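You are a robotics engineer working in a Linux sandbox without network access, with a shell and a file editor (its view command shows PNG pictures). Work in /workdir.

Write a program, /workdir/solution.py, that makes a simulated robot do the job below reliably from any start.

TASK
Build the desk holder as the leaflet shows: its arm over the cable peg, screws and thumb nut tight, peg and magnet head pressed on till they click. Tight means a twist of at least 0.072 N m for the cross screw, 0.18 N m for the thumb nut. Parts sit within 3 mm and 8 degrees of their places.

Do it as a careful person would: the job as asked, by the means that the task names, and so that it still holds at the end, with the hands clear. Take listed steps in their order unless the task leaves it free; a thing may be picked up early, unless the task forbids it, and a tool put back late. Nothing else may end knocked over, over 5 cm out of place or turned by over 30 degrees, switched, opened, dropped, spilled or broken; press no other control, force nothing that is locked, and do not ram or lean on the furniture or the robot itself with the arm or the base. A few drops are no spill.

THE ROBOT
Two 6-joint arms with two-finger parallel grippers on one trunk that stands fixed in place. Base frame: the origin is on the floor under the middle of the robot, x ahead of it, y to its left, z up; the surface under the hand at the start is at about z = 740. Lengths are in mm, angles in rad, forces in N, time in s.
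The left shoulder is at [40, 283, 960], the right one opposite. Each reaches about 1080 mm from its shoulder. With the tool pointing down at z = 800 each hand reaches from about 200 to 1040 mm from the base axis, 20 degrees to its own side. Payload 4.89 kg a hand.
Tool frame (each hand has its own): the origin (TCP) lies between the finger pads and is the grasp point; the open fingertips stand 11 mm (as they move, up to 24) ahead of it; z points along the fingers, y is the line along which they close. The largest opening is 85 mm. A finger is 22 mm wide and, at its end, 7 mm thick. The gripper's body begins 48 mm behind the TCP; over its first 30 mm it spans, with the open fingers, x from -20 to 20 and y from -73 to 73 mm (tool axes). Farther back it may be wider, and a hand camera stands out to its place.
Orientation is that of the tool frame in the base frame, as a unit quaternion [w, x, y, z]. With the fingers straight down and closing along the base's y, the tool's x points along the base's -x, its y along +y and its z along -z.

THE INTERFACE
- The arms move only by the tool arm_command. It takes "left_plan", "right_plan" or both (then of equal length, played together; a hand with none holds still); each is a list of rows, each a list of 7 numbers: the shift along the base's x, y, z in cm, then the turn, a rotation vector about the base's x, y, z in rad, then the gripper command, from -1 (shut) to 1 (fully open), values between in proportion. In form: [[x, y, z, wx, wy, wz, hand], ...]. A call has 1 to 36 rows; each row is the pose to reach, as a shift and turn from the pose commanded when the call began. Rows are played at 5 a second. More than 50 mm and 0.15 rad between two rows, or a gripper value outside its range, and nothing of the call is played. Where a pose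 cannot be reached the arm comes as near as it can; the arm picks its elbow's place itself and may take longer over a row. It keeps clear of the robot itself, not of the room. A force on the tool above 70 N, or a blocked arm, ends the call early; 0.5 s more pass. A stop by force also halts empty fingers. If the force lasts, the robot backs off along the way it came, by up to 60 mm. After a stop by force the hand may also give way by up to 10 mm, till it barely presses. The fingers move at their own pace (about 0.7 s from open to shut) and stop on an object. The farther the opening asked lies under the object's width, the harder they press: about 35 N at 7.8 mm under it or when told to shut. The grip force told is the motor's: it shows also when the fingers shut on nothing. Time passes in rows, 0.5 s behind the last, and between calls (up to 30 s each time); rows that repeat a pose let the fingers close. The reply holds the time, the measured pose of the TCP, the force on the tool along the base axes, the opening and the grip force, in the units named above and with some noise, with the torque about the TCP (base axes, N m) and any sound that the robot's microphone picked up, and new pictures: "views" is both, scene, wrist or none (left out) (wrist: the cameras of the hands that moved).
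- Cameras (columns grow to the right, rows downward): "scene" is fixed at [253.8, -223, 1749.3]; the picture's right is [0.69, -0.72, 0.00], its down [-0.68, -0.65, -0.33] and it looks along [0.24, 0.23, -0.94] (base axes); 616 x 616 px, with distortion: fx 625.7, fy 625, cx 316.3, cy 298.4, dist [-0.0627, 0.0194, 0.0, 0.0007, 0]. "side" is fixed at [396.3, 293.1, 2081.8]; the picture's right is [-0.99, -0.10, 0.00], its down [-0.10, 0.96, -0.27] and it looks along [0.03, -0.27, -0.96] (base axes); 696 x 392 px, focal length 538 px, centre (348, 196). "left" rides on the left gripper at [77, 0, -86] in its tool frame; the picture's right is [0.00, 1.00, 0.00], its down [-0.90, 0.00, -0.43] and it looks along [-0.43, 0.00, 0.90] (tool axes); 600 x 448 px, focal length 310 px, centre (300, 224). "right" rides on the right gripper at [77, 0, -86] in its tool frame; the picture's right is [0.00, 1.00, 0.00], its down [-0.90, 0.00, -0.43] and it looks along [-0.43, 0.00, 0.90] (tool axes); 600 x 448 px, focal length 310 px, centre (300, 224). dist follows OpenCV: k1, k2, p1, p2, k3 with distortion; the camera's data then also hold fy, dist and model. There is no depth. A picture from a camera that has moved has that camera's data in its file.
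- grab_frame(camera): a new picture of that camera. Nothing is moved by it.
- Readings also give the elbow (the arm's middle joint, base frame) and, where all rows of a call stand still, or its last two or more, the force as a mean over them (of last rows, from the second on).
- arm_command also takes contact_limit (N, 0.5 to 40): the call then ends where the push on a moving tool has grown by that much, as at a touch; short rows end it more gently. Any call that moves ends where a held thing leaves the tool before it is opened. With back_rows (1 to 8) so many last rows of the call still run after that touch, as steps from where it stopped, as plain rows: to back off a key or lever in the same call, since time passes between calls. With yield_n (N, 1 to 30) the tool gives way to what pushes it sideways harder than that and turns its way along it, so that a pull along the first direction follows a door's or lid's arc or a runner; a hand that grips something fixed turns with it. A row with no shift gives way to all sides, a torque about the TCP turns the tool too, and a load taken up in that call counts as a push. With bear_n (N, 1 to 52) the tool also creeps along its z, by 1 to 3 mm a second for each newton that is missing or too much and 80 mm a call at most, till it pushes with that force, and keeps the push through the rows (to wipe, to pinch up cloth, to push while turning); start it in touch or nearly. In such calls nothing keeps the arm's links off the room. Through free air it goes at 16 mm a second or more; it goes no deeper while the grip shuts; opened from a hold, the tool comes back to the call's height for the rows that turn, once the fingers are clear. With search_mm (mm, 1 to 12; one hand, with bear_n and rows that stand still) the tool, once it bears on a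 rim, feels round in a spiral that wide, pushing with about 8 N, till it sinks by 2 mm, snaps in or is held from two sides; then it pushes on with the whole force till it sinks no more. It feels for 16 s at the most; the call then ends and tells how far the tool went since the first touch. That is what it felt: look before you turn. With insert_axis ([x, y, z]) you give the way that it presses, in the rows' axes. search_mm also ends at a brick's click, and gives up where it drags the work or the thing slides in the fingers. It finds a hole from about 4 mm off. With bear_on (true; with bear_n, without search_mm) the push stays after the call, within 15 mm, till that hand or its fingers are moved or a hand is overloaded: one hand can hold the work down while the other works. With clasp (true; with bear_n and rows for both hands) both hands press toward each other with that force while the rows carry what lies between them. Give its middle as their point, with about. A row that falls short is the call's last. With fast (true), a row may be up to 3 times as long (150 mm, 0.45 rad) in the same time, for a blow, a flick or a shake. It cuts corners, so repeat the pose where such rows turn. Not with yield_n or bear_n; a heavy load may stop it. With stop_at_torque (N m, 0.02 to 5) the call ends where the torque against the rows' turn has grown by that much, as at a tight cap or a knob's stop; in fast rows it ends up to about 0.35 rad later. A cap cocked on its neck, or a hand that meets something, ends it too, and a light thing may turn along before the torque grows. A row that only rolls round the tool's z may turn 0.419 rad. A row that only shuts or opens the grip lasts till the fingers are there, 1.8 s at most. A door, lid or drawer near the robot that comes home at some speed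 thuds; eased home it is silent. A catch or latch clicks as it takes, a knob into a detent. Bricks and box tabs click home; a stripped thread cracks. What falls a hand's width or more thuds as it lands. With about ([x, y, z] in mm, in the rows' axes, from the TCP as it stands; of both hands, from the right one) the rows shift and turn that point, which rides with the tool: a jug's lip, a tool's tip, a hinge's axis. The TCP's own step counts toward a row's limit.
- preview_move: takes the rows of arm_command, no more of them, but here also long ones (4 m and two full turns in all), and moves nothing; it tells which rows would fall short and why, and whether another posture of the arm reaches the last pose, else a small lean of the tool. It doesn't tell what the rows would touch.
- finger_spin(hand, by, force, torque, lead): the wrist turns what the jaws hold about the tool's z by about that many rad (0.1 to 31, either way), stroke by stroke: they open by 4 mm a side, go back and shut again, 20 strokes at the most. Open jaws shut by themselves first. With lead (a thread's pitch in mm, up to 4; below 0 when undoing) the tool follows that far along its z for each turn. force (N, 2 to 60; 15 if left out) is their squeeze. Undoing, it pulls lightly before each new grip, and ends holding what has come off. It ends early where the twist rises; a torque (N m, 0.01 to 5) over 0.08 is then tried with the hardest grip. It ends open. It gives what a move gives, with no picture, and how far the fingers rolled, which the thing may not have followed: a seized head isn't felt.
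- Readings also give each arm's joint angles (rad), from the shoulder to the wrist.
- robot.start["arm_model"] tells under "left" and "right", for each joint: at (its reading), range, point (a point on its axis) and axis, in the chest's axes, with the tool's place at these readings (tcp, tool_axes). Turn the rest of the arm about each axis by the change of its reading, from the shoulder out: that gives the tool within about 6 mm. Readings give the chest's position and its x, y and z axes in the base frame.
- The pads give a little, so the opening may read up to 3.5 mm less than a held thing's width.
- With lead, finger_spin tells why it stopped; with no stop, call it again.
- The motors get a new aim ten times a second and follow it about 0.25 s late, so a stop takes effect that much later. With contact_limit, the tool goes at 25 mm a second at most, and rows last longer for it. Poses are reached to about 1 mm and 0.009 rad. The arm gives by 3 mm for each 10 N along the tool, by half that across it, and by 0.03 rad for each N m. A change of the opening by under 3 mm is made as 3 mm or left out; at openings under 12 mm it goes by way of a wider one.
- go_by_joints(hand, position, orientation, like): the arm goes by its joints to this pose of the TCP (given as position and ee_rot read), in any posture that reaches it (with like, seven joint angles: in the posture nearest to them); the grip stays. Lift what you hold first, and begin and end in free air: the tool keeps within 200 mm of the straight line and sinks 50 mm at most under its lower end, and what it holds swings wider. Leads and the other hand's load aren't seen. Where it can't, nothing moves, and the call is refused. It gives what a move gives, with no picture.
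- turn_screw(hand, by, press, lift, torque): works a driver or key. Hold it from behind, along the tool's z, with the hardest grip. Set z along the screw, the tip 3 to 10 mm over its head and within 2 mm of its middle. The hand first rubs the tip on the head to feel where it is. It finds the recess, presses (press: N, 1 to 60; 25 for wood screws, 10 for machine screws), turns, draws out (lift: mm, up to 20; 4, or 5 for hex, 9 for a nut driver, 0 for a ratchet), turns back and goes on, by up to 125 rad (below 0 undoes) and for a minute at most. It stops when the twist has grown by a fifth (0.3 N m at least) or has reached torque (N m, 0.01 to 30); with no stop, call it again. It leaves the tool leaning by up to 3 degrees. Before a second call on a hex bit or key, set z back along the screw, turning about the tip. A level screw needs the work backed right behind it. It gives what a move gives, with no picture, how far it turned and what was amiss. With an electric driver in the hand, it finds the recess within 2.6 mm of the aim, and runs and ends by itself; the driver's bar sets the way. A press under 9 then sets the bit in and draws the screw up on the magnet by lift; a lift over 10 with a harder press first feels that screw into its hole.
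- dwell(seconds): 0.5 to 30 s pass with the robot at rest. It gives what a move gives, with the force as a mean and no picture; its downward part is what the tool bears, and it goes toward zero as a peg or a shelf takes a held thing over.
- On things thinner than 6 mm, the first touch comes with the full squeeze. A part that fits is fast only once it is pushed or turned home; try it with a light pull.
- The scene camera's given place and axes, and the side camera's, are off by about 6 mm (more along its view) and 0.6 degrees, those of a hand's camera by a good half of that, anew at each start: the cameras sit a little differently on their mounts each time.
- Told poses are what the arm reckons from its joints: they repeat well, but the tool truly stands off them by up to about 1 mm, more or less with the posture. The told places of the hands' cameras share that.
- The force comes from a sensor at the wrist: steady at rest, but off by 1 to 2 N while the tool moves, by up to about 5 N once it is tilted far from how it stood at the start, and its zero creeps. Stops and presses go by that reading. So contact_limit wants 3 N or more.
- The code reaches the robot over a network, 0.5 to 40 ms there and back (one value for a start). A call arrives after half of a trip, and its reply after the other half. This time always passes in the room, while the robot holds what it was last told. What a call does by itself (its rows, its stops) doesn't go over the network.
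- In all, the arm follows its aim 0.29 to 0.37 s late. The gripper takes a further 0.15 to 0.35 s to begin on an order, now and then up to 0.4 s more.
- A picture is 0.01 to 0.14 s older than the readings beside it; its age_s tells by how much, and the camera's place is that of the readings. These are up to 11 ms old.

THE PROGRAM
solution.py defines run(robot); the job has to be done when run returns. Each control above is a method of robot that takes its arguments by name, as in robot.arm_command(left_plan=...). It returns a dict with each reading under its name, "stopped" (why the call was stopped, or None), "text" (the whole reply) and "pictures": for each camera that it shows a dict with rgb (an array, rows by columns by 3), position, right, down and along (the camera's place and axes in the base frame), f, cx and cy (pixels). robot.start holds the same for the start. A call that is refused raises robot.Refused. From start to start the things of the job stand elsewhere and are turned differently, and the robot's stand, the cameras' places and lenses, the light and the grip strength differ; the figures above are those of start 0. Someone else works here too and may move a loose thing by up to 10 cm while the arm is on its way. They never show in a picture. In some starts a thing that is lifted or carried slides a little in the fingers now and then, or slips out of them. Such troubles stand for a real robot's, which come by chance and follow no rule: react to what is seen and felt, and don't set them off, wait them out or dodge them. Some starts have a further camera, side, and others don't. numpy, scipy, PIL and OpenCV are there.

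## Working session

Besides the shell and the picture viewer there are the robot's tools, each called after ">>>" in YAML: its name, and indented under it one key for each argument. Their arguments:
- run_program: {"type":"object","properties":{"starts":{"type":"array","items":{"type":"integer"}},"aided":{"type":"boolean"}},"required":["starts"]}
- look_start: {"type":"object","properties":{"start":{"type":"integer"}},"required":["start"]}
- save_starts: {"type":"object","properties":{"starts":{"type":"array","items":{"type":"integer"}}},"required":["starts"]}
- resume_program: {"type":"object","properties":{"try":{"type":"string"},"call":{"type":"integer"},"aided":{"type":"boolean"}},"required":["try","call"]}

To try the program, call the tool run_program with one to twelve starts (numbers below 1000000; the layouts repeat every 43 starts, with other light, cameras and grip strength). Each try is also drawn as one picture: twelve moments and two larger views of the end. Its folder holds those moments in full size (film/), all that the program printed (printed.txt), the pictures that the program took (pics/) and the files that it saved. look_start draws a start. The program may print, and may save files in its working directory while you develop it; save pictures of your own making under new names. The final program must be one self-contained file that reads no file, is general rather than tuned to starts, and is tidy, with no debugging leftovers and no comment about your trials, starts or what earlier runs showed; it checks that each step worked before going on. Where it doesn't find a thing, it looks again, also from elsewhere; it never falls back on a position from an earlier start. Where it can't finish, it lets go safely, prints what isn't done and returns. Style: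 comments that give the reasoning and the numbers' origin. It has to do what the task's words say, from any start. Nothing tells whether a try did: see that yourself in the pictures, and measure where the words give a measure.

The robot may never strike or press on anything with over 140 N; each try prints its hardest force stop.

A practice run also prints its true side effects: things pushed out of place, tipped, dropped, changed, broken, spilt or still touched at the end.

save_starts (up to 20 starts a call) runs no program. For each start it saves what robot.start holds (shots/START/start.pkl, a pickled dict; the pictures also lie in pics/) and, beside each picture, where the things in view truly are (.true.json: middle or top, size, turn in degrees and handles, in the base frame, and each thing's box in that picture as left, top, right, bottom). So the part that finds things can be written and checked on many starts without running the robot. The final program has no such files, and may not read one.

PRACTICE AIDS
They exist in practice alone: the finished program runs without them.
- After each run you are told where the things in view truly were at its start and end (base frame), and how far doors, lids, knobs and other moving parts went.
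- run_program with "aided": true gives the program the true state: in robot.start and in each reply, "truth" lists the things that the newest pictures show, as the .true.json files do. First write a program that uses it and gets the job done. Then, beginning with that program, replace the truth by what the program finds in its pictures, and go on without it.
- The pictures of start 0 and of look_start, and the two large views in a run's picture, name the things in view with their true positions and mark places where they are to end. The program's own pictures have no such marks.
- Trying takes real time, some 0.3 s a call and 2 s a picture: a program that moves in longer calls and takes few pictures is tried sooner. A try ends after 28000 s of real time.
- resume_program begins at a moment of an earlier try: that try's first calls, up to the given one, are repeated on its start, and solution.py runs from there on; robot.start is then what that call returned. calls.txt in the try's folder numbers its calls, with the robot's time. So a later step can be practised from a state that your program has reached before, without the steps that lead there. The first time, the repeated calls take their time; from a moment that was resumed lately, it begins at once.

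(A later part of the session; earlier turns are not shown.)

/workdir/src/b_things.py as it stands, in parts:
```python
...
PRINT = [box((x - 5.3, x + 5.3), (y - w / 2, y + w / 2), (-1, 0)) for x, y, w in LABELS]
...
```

```bash
cd /workdir && cat > lg <<'E'
#!/bin/bash
# lg RUN START FROM [N] [WIDTH] [EXCLUDE]
sed -n "/$3/,\$p" /workdir/runs/$1_start$2/log.txt | grep -v -E "home_in|PRINT|feel|survey|bear_n': 4|'touch'${6:+|$6}" | sed "s/arm_comma //; s/'contact_limit'/cl/; s/'insert_axis': \[0, 0, -1\]/ax/; s/ -> None//; s/stopped in row [0-9]* (\w* hand): //; s/-> plan //; s/ hand would fall short//; s/it sank and bears again, or is held from two sides/sank/" | cut -c1-${5:-170} | awk '{k=substr($0,7,40)} k!=p{print} {p=k}' | head -${4:-40}
E
./lg 019 12 "its pocket #" 14 200; echo; ./lg 019 13 "first screw in #" 24 170 track; echo; ./lg 019 14 "first screw in #" 14 200; echo;  ./lg 019 15 "first screw in #" 14 200;  grep -c . /tmp/mc1.txt; grep -E "FAIL|LOOP" /tmp/mc1.txt
```

```text
  143 ===== setting the column in its pocket #98 cpu 15
  149 inspect [column] -> mid(-63.0 22.0 63.0 t0.0 y158.8) s0.75 v24 true(-63 22 63 t0)
  149 plan [column] right pick[-63 22 101 lean 0 0 spin 9] put[65 0 110 lean 0 0 spin 30] open32 grip(0, 0, 92)/16 final=1 v24
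  165 pick [column] v25 (-62.3 22.2 0.0 t0.0 y158.8) w17.5
  170 INJECT column [64 1 186 lean -0 0 spin 30]
  176 track [base [v26 v27]] [fit(39.9 0.6 0.0 t0.0 y-0.3) s0.62 m506]
  176 measure [column] -> inf [fit(64.3 0.4 3.9 t0.3 y-0.9) s0.23 m-22 fit(63.0 1.1 8.4 t0.6 y-1.3) s0.28 m49] v27 true(-17 14 71 t6)
  182 inspect [column] v29 true(-17 14 71 t6)
  194 candidates [column] -> [fit(-186.8 -383.8 -2.0 t90.7 y-125.1) s0.24 m-1 fit(-59.7 -371.9 2.6 t93.6 y-115.9) s0.23 m-4 fit(-19.2 -398.5 -10.1 t2.4 y91.0) s0.17 m-90] v33
  201    preview left: row 2 (row 2: the arm would meet the other arm; short by 30.0 mm and 0.07 rad; no clear posture reache
  214 calibrate [] ('left', 18, array([434.06, -79.24, 751.89]), array([-4.17, -1.33,  4.24]))
  216    preview left: row 1, 2 (row 1: the arm would meet the other arm; short by 31.0 mm and 0.489 rad; no clear posture re
  216    preview left: row 1, 2, 3 (row 1: the arm would meet the other arm; short by 23.0 mm and 0.524 rad; no clear posture
  216    preview left: row 1 (row 1: the arm would meet the other arm; short by 67.0 mm and 0.75 rad; no clear posture reache

  357 ===== setting the first screw in #249 cpu 101
  363 inspect [screw] -> mid(-20.1 120.2 19.0 t0.0 y0.0) s0.54 v58 true(-20 170 20 t0)(-20 120 20 t0)
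  363 plan [screw] right pick[-27 127 44 lean -18 -18 spin 135] put[60 37 42 lean -22 -13 spin 121] open23 grip(0, 0, 12)/3 final=1 v58
  380 pick [screw] v59 (-20.0 120.1 12.0 t0.0 y135.0) w8.8
  384 INJECT screw [42 55 85 lean -20 -14 spin 123]
  399 candidates [screw] -> [fit(135.1 150.3 0.0 t0.0 y0.0) s0.50 m58 fit(-69.5 -141.2 6.4 t95.9 y-178.2) s0.44 m45 fit(-196.9 -235.3 -12.0 t0.0 y-0.0) s0.41 m15 fit(-198
  406 inspect [screw] -> mid(141.6 158.6 3.5 t88.3 y179.1) s0.47 v65 true(-20 170 19 t0)(-21 120 19 t0)
  406 plan [screw] v65
  414 inspect [screw] -> mid(136.1 160.6 8.2 t10.3 y-0.3) s0.48 v67 true(-20 170 19 t0)(-21 120 19 t0)
  414 plan [screw] left pick[139 164 34 lean -10 10 spin 45] put[69 37 42 lean -22 12 spin 61] open23 grip(0, 0, 12)/3 final=1 v67
  417 !! pick Retry the screw is no longer where it was v68 
  423 inspect [screw] -> mid(139.4 167.4 4.3 t75.5 y100.3) s0.46 v70 true(-20 170 19 t0)(-21 120 19 t0)
  423 plan [screw] v70
  430 inspect [screw] -> mid(135.6 161.9 8.5 t4.8 y-0.1) s0.48 v72 true(-20 170 19 t0)(-21 120 19 t0)
  430 plan [screw] left pick[143 162 34 lean -1 20 spin -0] put[69 37 42 lean -22 12 spin 61] open23 grip(0, 0, 12)/3 final=1 v72
  445 !! pick Retry the fingers missed the screw v73 
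  450 inspect [screw] -> mid(137.8 160.0 2.1 t90.7 y-175.9) s0.48 v75 true(-20 170 19 t0)(-21 120 19 t0)
  450 plan [screw] v75
  457 inspect [screw] v77 true(-20 170 19 t0)(-21 120 19 t0)
  467 candidates [screw] -> [fit(-51.1 -130.6 9.3 t89.5 y-179.9) s0.57 m65 fit(-200.3 171.4 -8.9 t82.1 y-99.9) s0.29 m9 fit(-198.6 -23.6 -7.0 t101.5 y-60.5) s0.22 m-2 fit
  474 inspect [screw] v83 true(-20 170 19 t0)(-21 120 19 t0)
  481    preview right: row 1 (row 1: the arm would meet the other arm; short by 18.0 mm and 0.0 rad; no clear posture reache
  486 inspect [screw] v85 true(-20 170 20 t0)(-21 120 19 t0)
  491 inspect [screw] v87 true(-20 170 20 t0)(-21 120 19 t0)

  295 ===== setting the first screw in #212 cpu 30
  301 inspect [screw] -> mid(-19.8 120.1 19.0 t0.0 y-0.0) s0.59 v47 true(-19 170 20 t0)(-19 120 20 t0)
  301 plan [screw] right pick[-12 115 44 lean 13 22 spin -30] put[67 38 42 lean -24 6 spin 75] open23 grip(0, 0, 12)/3 final=1 v47
  319 pick [screw] v48 (-19.9 120.1 12.0 t0.0 y-30.0) w9.1
  327 INJECT screw [67 38 99 lean -24 7 spin 75]
  334 track [column [v49 v50]] [fit(39.9 -0.3 0.0 t0.0 y0.4) s0.68 m680 fit(65.0 0.2 9.0 t0.0 y0.0) s0.62 m909]
  334 measure [screw] -> inf [fit(64.9 29.2 2.4 t0.0 y0.0) s0.28 m9 fit(64.9 29.2 1.8 t0.2 y0.0) s0.28 m10] v50 true(-19 170 20 t0)(43 63 10 t75)
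  340 inspect [screw] v52 true(-19 170 20 t0)(43 63 10 t75)
  352 candidates [screw] -> [fit(140.6 249.7 6.5 t101.1 y80.9) s0.56 m51 fit(-212.1 -172.9 -5.6 t105.4 y-179.8) s0.34 m14 fit(-212.4 -157.6 -5.9 t95.6 y168.1) s0.28 m6 fit(-200.0 -216.0 -9.8 t78.9 y16
  358 inspect [screw] v58 true(-19 170 19 t0)(43 63 10 t75)
  371 inspect [screw] v60 true
  377 inspect [screw] v62 true
  384 candidates [screw] -> [fit(63.8 28.0 15.4 t98.9 y-84.2) s0.54 m67 fit(42.8 57.1 8.9 t70.7 y98.8) s0.44 m51 fit(90.7 8.7 15.2 t78.9 y-179.8) s0.43 m51 fit(66.8 29.5 22.3 t101.6 y-96.9) s0.44 m48 
  397 inspect [screw] v66 true(-20 170 19 t0)(42 63 10 t75)

  173 ===== setting the first screw in #135 cpu 21
  179 inspect [screw] -> mid(-20.1 120.2 19.0 t0.0 y-0.0) s0.62 v33 true(-20 169 19 t0)(-20 119 19 t0)
  179 plan [screw] right pick[-23 129 44 lean -24 -6 spin 105] put[63 38 42 lean -24 -7 spin 105] open23 grip(0, 0, 12)/3 final=1 v33
  196 pick [screw] v34 (-20.1 120.1 12.0 t0.0 y105.0) w8.8
  200 INJECT screw [63 38 60 lean -24 -6 spin 105]
  209 track [column [v35 v36]] [fit(40.1 0.2 0.0 t0.0 y-0.0) s0.79 m1028 fit(65.2 0.4 9.0 t0.0 y0.1) s0.65 m882]
  209 measure [screw] -> inf [fit(65.2 29.4 7.1 t0.0 y0.1) s0.18 m-9 fit(65.0 30.0 1.9 t0.5 y0.1) s0.33 m13] v36 true(-20 169 19 t0)(42 64 10 t75)
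  214 inspect [screw] v38 true(-20 169 19 t0)(42 64 10 t75)
  225 candidates [screw] -> [fit(-211.3 -174.4 -3.9 t105.5 y178.3) s0.38 m23 fit(-211.9 -159.1 -5.4 t105.5 y178.6) s0.31 m11 fit(-196.4 -325.6 -6.5 t91.4 y100.1) s0.24 m1 fit(-211.8 -217.6 -8.1 t93.4 
  246 calibrate [] ('left', 11, array([535.21, -79.42, 751.28]), array([-2.59,  0.5 , 11.68]))
  248    #198 {'fast': True} p [334.1, -254.1, 834.2] F [1.2, 1.7, 0.9] T -0.07 w 85.2 ['left hand out of reach, approached as far as the arm can: row 9 (row 9: the arm would meet the other arm; short
  248    preview left: row 1 (row 1: the arm would meet the other arm; short by 74.0 mm and 0.0 rad; no clear posture reaches
  253 inspect [screw] v49 true(-20 169 20 t0)(42 64 11 t75)
  268 candidates [screw] -> [fit(-210.7 -175.9 -3.3 t106.1 y178.7) s0.34 m18 fit(-211.2 -263.9 -7.4 t97.8 y-180.0) s0.24 m2 fit(-199.0 -245.2 -9.8 t76.2 y160.0) s0.23 m1 fit(-210.4 -303.7 -7.4 t97.8 y
270
screw 2 (41.7 -38.4 13.0 t80 y57) FAIL 2s
screw 3 (-57.3 -124.1 7.0 t180 y-133) FAIL 0s
screw 3 (45.1 -47.1 16.0 t180 y-120) FAIL 0s
screw 1 (22.7 -53.1 13.0 t80 y-27) FAIL 2s
screw 2 (7.1 21.5 13.0 t80 y-101) FAIL 2s
screw 3 (132.5 78.6 7.0 t180 y95) FAIL 0s
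screw 2 (21.6 -25.6 13.0 t80 y98) FAIL 3s
screw 3 (30.1 47.8 16.0 t180 y140) FAIL 0s
screw 1 (47.6 280.8 4.0 t80 y112) FAIL 1s
screw 3 (-62.8 17.9 7.0 t180 y155) FAIL 0s
screw 3 (-129.5 25.6 7.0 t180 y-120) FAIL 0s
screw 3 (172.3 -152.6 -5.0 t180 y89) FAIL 0s
screw 1 (-22.8 184.0 4.0 t80 y-96) FAIL 2s
screw 1 (8.6 89.0 4.0 t80 y-46) FAIL 2s
screw 2 (-119.3 -142.7 4.0 t80 y-20) FAIL 2s
screw 3 (59.7 206.1 7.0 t180 y77) FAIL 0s
screwdriver 0 (6.0 -102.9 12.5 t85 y2) FAIL 0s
foot cover 2 (-68.5 -109.9 17.5 t90 y-153) FAIL 0s
foot cover 2 (81.7 -66.7 26.5 t90 y-15) FAIL 0s
foot cover 2 (2.5 150.6 17.5 t90 y-63) FAIL 0s
foot cover 2 (8.6 40.0 26.5 t90 y-122) FAIL 0s
foot cover 1 (60.2 -93.3 7.0 t0 y-2) FAIL 4s
foot cover 2 (17.8 -28.4 26.5 t90 y13) FAIL 0s
foot cover 2 (33.2 -17.4 26.5 t90 y72) FAIL 0s
foot cover 2 (-17.7 44.6 26.5 t90 y-172) FAIL 0s
foot cover 2 (-61.7 71.8 17.5 t90 y59) FAIL 0s
foot cover 2 (54.0 51.5 26.5 t90 y-146) FAIL 0s
arm 4 (-92.8 19.5 12.0 t90 y167) FAIL 0s
arm 4 (141.4 87.0 12.0 t90 y129) FAIL 0s
arm 4 (76.5 164.3 12.0 t90 y178) FAIL 0s
arm 2 (165.7 56.8 8.5 t166 y-113) 11>65 4>4 4>4 4>4 LOOP 7s
arm 3 (53.4 57.9 21.0 t90 y1) FAIL 0s
arm 4 (-50.0 137.3 12.0 t90 y85) FAIL 0s
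arm 0 (26.8 189.3 13.0 t0 y85) FAIL 2s
arm 3 (-85.2 109.9 12.0 t90 y74) FAIL 0s
arm 4 (5.3 -59.4 21.0 t90 y-14) FAIL 0s
arm 3 (41.3 145.1 12.0 t90 y-101) FAIL 0s
arm 3 (-89.6 150.0 12.0 t90 y162) FAIL 0s
arm 3 (-66.1 -106.3 12.0 t90 y-105) FAIL 0s
arm 3 (-21.5 -10.6 21.0 t90 y-97) FAIL 0s
arm 3 (57.7 185.4 12.0 t90 y57) FAIL 0s
washer 0 (69.5 -299.4 2.0 t0 y-78) FAIL 11s
washer 0 (37.3 227.5 2.0 t0 y-33) FAIL 11s
washer 0 (104.2 -19.1 11.0 t0 y-118) FAIL 13s
washer 0 (95.0 -17.4 11.0 t0 y155) FAIL 14s
washer 0 (-8.8 -34.3 11.0 t0 y107) FAIL 14s
washer 0 (26.7 -281.8 2.0 t0 y-62) FAIL 7s
washer 0 (119.0 -21.7 2.0 t0 y146) FAIL 16s
thumb nut 3 (-9.2 -19.8 16.0 t180 y158) FAIL 11s
thumb nut 3 (53.4 -105.0 7.0 t180 y39) FAIL 10s
thumb nut 3 (45.8 -57.7 16.0 t180 y-159) FAIL 11s
thumb nut 3 (-71.4 -83.4 7.0 t180 y53) FAIL 9s
thumb nut 0 (29.6 28.2 16.0 t0 y-133) FAIL 20s
thumb nut 3 (-52.1 93.2 7.0 t180 y-36) FAIL 10s
thumb nut 3 (-94.4 -145.6 7.0 t180 y-26) FAIL 7s
thumb nut 3 (-110.3 26.2 7.0 t180 y158) FAIL 9s
thumb nut 3 (16.4 32.2 16.0 t180 y-4) FAIL 11s
magnet head 2 (99.9 288.0 8.7 t180 y-109) FAIL 4s
magnet head 2 (-24.4 -14.9 17.7 t180 y-68) FAIL 7s
magnet head 2 (-109.9 24.3 8.7 t180 y141) FAIL 6s
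magnet head 2 (-70.4 32.7 8.7 t180 y168) FAIL 7s
magnet head 2 (83.7 185.1 8.7 t180 y-59) FAIL 6s
magnet head 2 (-76.5 65.5 8.7 t180 y27) FAIL 7s
```

```bash
cd /workdir && cat build.sh && wc -l src/*.py && cat src/a_geometry.py src/b_things.py
```

```text
#!/bin/sh
# ./build.sh  -> with logging ; ./build.sh final -> clean
cd /workdir
if [ "$1" = final ]; then cat src/*.py > solution.py; else cat src/*.py dev/log.py $1 > solution.py; fi
python3 -c "import runpy; runpy.run_path('solution.py')" ; rm -f log.txt; wc -l solution.py
  206 src/a_geometry.py
  132 src/b_things.py
  385 src/c_vision.py
  166 src/d_hand.py
  400 src/e_bench.py
  410 src/f_job.py
 1699 total
"""Builds the desk holder with the two arms, guided by the hand cameras and by touch.

Lengths are in mm.  Unless said otherwise, poses (4 x 4 matrices) are in the pallet's frame: origin in the
middle of the mat, x away from the robot, y to its left, z up.  The sizes of the parts, the pallet and the
gripper are those of the task's text or were measured in hand-camera pictures.
"""
import copy
import heapq
import itertools
from dataclasses import dataclass, field, replace
from functools import lru_cache

import cv2
import numpy as np
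from scipy.optimize import least_squares
from scipy.spatial.transform import Rotation

X, Y, Z = np.eye(3)
inv = np.linalg.inv
norm = np.linalg.norm


class GiveUp(Exception):
    """The job cannot be finished."""


class Retry(Exception):
    """This attempt at a step failed; the step starts over with a new look."""


# ---------------------------------------------------------------- geometry

def shift(x, y=None, z=None):
    """The pose of a shift by a vector or by three numbers."""
    pose = np.eye(4)
    pose[:3, 3] = x if y is None else (x, y, z)
    return pose


def screw_motion(six):
    """The pose of a shift (first three numbers) and a rotation vector (last three)."""
    pose = shift(six[:3])
    pose[:3, :3] = cv2.Rodrigues(np.array(six[3:], float))[0]
    return pose


def turn(axis, degrees):
    return screw_motion(np.r_[0, 0, 0, np.radians(degrees) * np.asarray(axis)])


def turned_about(point, six):
    """Like screw_motion, with the rotation about the given point."""
    return shift(point) @ screw_motion(six) @ shift(-point)


def rotation_vector(pose):
    return Rotation.from_matrix(pose[:3, :3]).as_rotvec()


def apply(pose, points):
    return np.asarray(points, float) @ pose[:3, :3].T + pose[:3, 3]


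def unit(vectors):
    return vectors / np.maximum(norm(vectors, axis=-1, keepdims=True), 1e-9)


def degrees_between(a, b):
    return np.degrees(np.arccos(np.clip(a @ b, -1, 1)))


def swing(a, b):
    """The shortest turn that takes the direction a to b."""
    return turn(unit(np.cross(a, b)), degrees_between(a, b))


def raised(pose, height):
    return shift(0, 0, height) @ pose


def wrap(angle):
    return (angle + np.pi) % (2 * np.pi) - np.pi


def grid(xs, ys, zs):
    return np.stack(np.meshgrid(xs, ys, zs, indexing="ij"), -1).reshape(-1, 3).astype(float)


def circle(radius, z, x=0.0, y=0.0):
    """Edge samples of a level circle.  An edge sample is a point and the piece of edge that it stands for."""
    count = int(np.clip(3 * radius, 12, 48))
    angles = np.arange(count) * 2 * np.pi / count
    out = np.c_[np.cos(angles), np.sin(angles), np.zeros(count)]
    return np.c_[radius * out + (x, y, z), np.cross(Z, out) * 2 * np.pi * radius / count]


def line(a, b):
    count = int(np.clip(norm(b - a) / 2.5, 2, 14))
    step = (b - a) / count
    return np.c_[a + np.outer(np.arange(count) + 0.5, step), np.tile(step, (count, 1))]


def rectangle(half_x, half_y, z, x=0.0):
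    corners = np.array([(x + half_x * a, half_y * b, z) for a, b in ((1, 1), (-1, 1), (-1, -1), (1, -1))])
    return np.vstack([line(corners[i - 1], corners[i]) for i in range(4)])


class Solid:
    """A box, or a cylinder along its own z."""

    def __init__(self, is_round, middle, half):
        self.is_round, self.pose, self.half = is_round, shift(middle), np.array(half, float)
        a, b, c = self.half
        if is_round:
            self.rims = np.vstack([circle(a, -c), circle(a, c)])
        else:
            posts = [line(corner - c * Z, corner + c * Z) for corner in grid((-a, a), (-b, b), [0])]
            self.rims = np.vstack([rectangle(a, b, -c), rectangle(a, b, c)] + posts)

    def at(self, pose):
        moved = copy.copy(self)
        moved.pose = pose @ self.pose
        return moved

    def local(self, points):
        return (points - self.pose[:3, 3]) @ self.pose[:3, :3]

    def entry(self, starts, ends, grow=0.0):
        """The share of the way from starts to ends at which each line enters the solid; inf if it misses."""
        start = self.local(np.atleast_2d(starts))
        way = self.local(ends) - start + 1e-9
        half = self.half + grow
        low, high = (-half - start) / way, (half - start) / way
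        first, last = np.minimum(low, high).max(1), np.maximum(low, high).min(1)
        if self.is_round:
            a = (way[:, :2] ** 2).sum(1)
            b = (way[:, :2] * start[:, :2]).sum(1) / a
            square = b * b - ((start[:, :2] ** 2).sum(1) - half[0] ** 2) / a
            root = np.sqrt(np.maximum(square, 0))
            first, last = np.maximum(first, -b - root), np.minimum(last, -b + root)
        return np.where((first < last) & (last > 0), first, np.inf)

    def edges(self, eye):
        """Edge samples, with a cylinder's two outlines as seen from the eye."""
        samples = [self.rims]
        radius, _, height = self.half
        x, y, _ = self.local(eye)
        if self.is_round and np.hypot(x, y) > radius:
            for side in (-1, 1):
                angle = np.arctan2(y, x) + side * np.arccos(radius / np.hypot(x, y))
                point = radius * np.array([np.cos(angle), np.sin(angle), 0])
                samples.append(line(point - height * Z, point + height * Z))
        samples = np.vstack(samples)
        return np.c_[apply(self.pose, samples[:, :3]), samples[:, 3:] @ self.pose[:3, :3].T]

    def skin(self, spacing):
        """Points all over the surface."""
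        cube = grid(*[np.linspace(-1, 1, int(2 * h / spacing) + 2) for h in self.half])
        cube = cube[np.abs(cube).max(1) == 1]
        if self.is_round:
            cube[:, :2] = unit(cube[:, :2]) * np.abs(cube[:, :2]).max(1, keepdims=True)
        return apply(self.pose, cube * self.half)


def box(xs, ys, zs):
    ends = np.array([xs, ys, zs], float)
    return Solid(False, ends.mean(1), np.abs(ends[:, 1] - ends[:, 0]) / 2)


def rod(radius, z0, z1, x=0.0, y=0.0, rims=True):
    """An upright cylinder; without rims it is a stretch of a smooth body."""
    solid = Solid(True, (x, y, (z0 + z1) / 2), (radius, radius, (z1 - z0) / 2))
    if not rims:
        solid.rims = solid.rims[:0]
    return solid


def distances(solids, points, far=30.0):
    """Each point's distance from the nearest solid, counted up to far; below zero inside one."""
    poses, halves, is_round = (np.array(column) for column in zip(*((s.pose, s.half, s.is_round) for s in solids)))

    def table(chosen, spots):
        local = poses[chosen, :3, :3].transpose(0, 2, 1) @ (spots.T - poses[chosen, :3, 3:])
        x, y, z = (np.abs(local) - halves[chosen, :, None]).transpose(1, 0, 2)
        radial = np.sqrt(local[:, 0] ** 2 + local[:, 1] ** 2) - halves[chosen, :1]
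        x, y = np.where(is_round[chosen, None], radial, x), np.where(is_round[chosen, None], -np.inf, y)
        outside = np.sqrt(sum(np.maximum(beyond, 0) ** 2 for beyond in (x, y, z)))
        return outside + np.minimum(np.maximum(np.maximum(x, y), z), 0)

    middle = points.mean(0, keepdims=True)
    near = table(slice(None), middle)[:, 0] < norm(points - middle, axis=1).max() + far
    return table(near, points).min(0, initial=far)


def hidden(solids, points, eye, grow=0.0):
    """Which points lie behind a solid as seen from the eye."""
    behind = np.zeros(len(points), bool)
    rays = unit(points - eye)
    for solid in solids:
        middle = solid.pose[:3, 3] - eye
        near = middle @ middle - (rays @ middle) ** 2 < ((solid.half + grow) ** 2).sum()
        if near.any():
            behind[near] |= solid.entry(eye, points[near], grow) < 1
    return behind


# ---------------------------------------------------------------- the parts, the bench and the gripper

class Shape:
    """A kind of part.  Its frame has the origin at its foot, on the axis along which it is put in, and z up."""

    def __init__(self, solids, marks=(), colour="light", symmetry=0, rests=(), grips=(), showy=None, balance=None,
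                 slop=0.0):
        self.solids = solids
        self.marks = np.vstack([np.zeros((0, 6)), *marks])    # edges on its faces, such as holes
        self.colour = colour
        self.symmetry = symmetry        # it looks the same after so many degrees about z; 0: after any turn
        self.spins = [turn(Z, angle) for angle in range(0, 360, symmetry or 15)]
        self.rests = rests              # the ways it can lie, apart from a turn about the vertical
        self.grips = grips
        self.slop = slop                # how far its true outline may lie from that of the solids
        low, high = np.percentile(np.vstack([s.skin(50) for s in solids]), (0, 100), axis=0)
        self.middle, self.size = (low + high) / 2, high - low
        self.showy = self.middle if showy is None else showy    # where its colour shows most
        self.balance = self.middle if balance is None else balance
        self.skin = np.vstack([s.skin(np.clip(self.size.max() / 8, 3, 7)) for s in solids])

    def at(self, pose):
        return [solid.at(pose) for solid in self.solids]

    def edges(self, pose, eye):
        """The edge samples that the part itself doesn't hide."""
        eye = apply(inv(pose), eye)
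        samples = np.vstack([self.marks] + [solid.edges(eye) for solid in self.solids])
        samples = samples[~hidden(self.solids, samples[:, :3], eye, -0.15)]
        return apply(pose, samples[:, :3]), samples[:, 3:] @ pose[:3, :3].T


@dataclass
class Grip:
    """A place where a part can be gripped."""
    point: tuple        # between the pads, in the part's frame
    width: float
    past: float         # how far the fingertips reach past the point
    cost: float = 0.0   # 0 for the best place
    flat: bool = False  # the jaws must close along the part's y; otherwise along any diameter


def tilts(*degrees):
    return [turn(Y, angle) for angle in degrees]


# Small round parts also come to rest leaning on the pallet's edge, at any angle.
ANY_TILT = tilts(*range(0, 181, 18))
ON_SIDES = [turn(X, 90), turn(X, -90)]

PEG = Shape([rod(4, 0, 7), rod(10, 7, 11), rod(6.3, 11, 15), rod(10, 15, 22), rod(8, 22, 24, rims=False)],
            [circle(8, 24)], "orange", rests=ANY_TILT,
            grips=[Grip((0, 0, 15), 20, 7), Grip((0, 0, 18), 20, 1.5, 6), Grip((0, 0, 13.5), 20, 1.2, 12)])
COLUMN = Shape([box((-12, 12), (-38, 38), (0, 5)), rod(9, 5, 105), box((-5.5, 5.5), (-5.5, 5.5), (105, 114)),
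                rod(3, 114, 126)],
               [circle(2.8, z, 0, y) for y in (-29, 29) for z in (0, 5)], symmetry=180,
               rests=tilts(0, 92) + [turn(X, 106)], showy=(0, 0, 10), balance=(0, 0, 45),
               grips=[Grip((0, 0, 92), 18, 16), Grip((0, 0, 70), 18, 8, 4), Grip((0, 0, 45), 18, 8, 8)])
SCREW = Shape([rod(2.5, 0, 10), rod(4.6, 10, 12.7), rod(3.8, 12.7, 14, rims=False)], [circle(3.8, 14), circle(2.6, 14)],
              rests=tilts(0, 80, 90, 180), grips=[Grip((0, 0, 12), 9.2, 3), Grip((0, 0, 12), 9.2, 1.5, 10)])
# The driver's handle is a rounded square of 31 by 34; it is gripped on its flats.
DRIVER = Shape([rod(1.5, 0, 4)] + [rod(radius, z0, z1, rims=False) for radius, z0, z1 in
                                   ((3, 4, 104), (12.7, 104, 130), (14.3, 130, 143), (16, 143, 198), (11, 198, 204))],
               [circle(12.7, 108), circle(12.7, 127.5), circle(16, 187.5)], "orange", 180, tilts(85),
               [Grip((0, 0, 172), 30.5, 20, 0, True), Grip((0, 0, 150), 30.5, 12, 5, True)],
               showy=(0, 0, 195), balance=(0, 0, 140), slop=1.5)
COVER = Shape([box((-43.5, 43.5), (-17.5, 17.5), (0, 14))], [circle(9.5, 14), rectangle(41.5, 15.5, 0)], "blue", 180,
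              rests=[turn(X, angle) for angle in (0, 18, 90, 162, 180)] + tilts(90),
              grips=[Grip((x, 0, 9), 35, 2.5, abs(x) / 5, True) for x in (0, -14, 14, -24, 24, -33, 33)])
ARM = Shape([box((-12, 12), (-12, 12), (0, 10)), box((-63, -12), (-10, 10), (0, 10)), rod(5, 10, 26, -53)],
            [rectangle(6, 6, 0), rectangle(6, 6, 10)], symmetry=360, rests=tilts(0, 194) + ON_SIDES,
            grips=[Grip((0, 0, 5), 24, 4, 0, True), Grip((-30, 0, 5), 20, 4, 12, True)])
WASHER = Shape([rod(11, 0, 4)], [circle(3.3, 0), circle(3.3, 4)], rests=tilts(0, 18, 36, 54, 72, 90),
               grips=[Grip((0, 0, 2), 22, 2.2), Grip((0, 0, 2), 22, 1.2, 8)])
NUT = Shape([rod(8, 0, 4), rod(13.7, 4, 14)], [circle(3, 0), circle(3, 14)], "dark", rests=ANY_TILT,
            grips=[Grip((0, 0, 9), 27, 6), Grip((0, 0, 9), 27, 3, 6), Grip((0, 0, 10), 27, 1.5, 16)])
HEAD = Shape([rod(9, 0, 9), rod(27.7, 9.3, 16.5), rod(26.5, 16.5, 17.5, rims=False)],
             [circle(5, 0), circle(4.3, 17.5), circle(15.8, 17.5)], "dark", rests=ANY_TILT,
             grips=[Grip((0, 0, 13), 55.5, 7), Grip((0, 0, 13), 55.5, 3.5, 6)])

# The base, in its own frame, and the places of the parts on it.
BASE = Shape([box((-48, 48), (-50, 50), (8, 9))],
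             [circle(4.35, 9, -28), circle(2.5, 9, 25, -29), circle(2.5, 9, 25, 29)], "dark", 360)
BASE_IN_NEST = shift(40, 0, 0)

TABLE_Z = -12.0
PALLET = box((-160, 160), (-310, 310), (TABLE_Z, 0))
FLOORS = [PALLET, box((-200, 600), (-390, 1500), (-60, TABLE_Z))]
FIXTURES = [box((-28, 108), (-70, 70), (0, 9)),                                     # the base's nest
            rod(12.5, 0, 7, -100, -60), rod(20.5, 0, 9, 70, -230),                  # two empty rings
            rod(7, 0, 8, -40, -130), box((40, 110), (-138, -122), (0, 8)),          # rests of washer and arm
            rod(4.5, 0, 22, -20, 120), rod(4.5, 0, 22, -20, 170),                   # the screws' tubes
            rod(16, 0, 70, 19.5, 255)]                                              # the driver's holder
ROOM = [box((60, 340), (365, 570), (TABLE_Z, 125)),                                 # rack of boxes
        box((265, 600), (-340, 1500), (730, 1100))]                                 # shelf

# The white labels on the mat: x and y of the middle and the width along y.
LABELS = np.array([(-124.8, -59.1, 55.5), (-66.2, -217.1, 55.5), (-63.3, -128.05, 39), (19.65, -128.25, 22.7),
                   (24.55, -226.85, 67), (-128.65, 158.15, 60.5), (-43.8, 143.45, 38.8), (41.05, 148.2, 38.8)])
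LABEL_HEIGHT, LABEL_Z = 10.5, 0.3
PRINT = [box((x - 5.3, x + 5.3), (y - w / 2, y + w / 2), (-1, 0)) for x, y, w in LABELS]
PRINT.append(box((129, 147), (141, 255), (-1, 0)))
RIM = ([box((side * 158, side * 160), (-310, 310), (TABLE_Z, 0)) for side in (-1, 1)]      # the pallet's pale edge
       + [box((-160, 160), (side * 308, side * 310), (TABLE_Z, 0)) for side in (-1, 1)])

# The leaflet, from the middle of its lower edge: a card that leans back.
LEAFLET = box((0, 15), (-215, 215), (0, 300)).at(turn(Y, 27))


def finger_reach(opening):
    """How far the fingertips stand ahead of the TCP: they swing on links of 57 mm."""
    return np.sqrt(57.15 ** 2 - (opening / 2 - 5.2) ** 2) - 32.3


def gripper(opening):
    """The gripper in the tool frame: its solids, each with the gap that it should keep from other things."""
    half, tip = opening / 2, finger_reach(opening)
    pieces = [(box((-20, 20), (-60 - 0.3 * half, 60 + 0.3 * half), (-103, -48)), 3), (rod(39, -320, -103), 6),
              (box((30, 101), (-17, 17), (-128, -82)), 6), (box((-57, -30), (-20, 20), (-120, -82)), 6)]
    for side in (-1, 1):
        pieces.append((box((-11, 11), (side * half, side * (half + 7.5)), (tip - 38, tip)), 0.7))
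        pieces.append((box((-19, 19), (side * (half - 2), side * (half + 32)), (-48, tip - 37)), 2))
    return pieces


@lru_cache
def gripper_skin(opening):
    """Points all over the gripper, and the gap that each should keep."""
    skins = [(solid.skin(3 + 1.6 * gap), gap) for solid, gap in gripper(opening)]
    return np.vstack([skin for skin, _ in skins]), np.concatenate([np.full(len(skin), gap) for skin, gap in skins])
```

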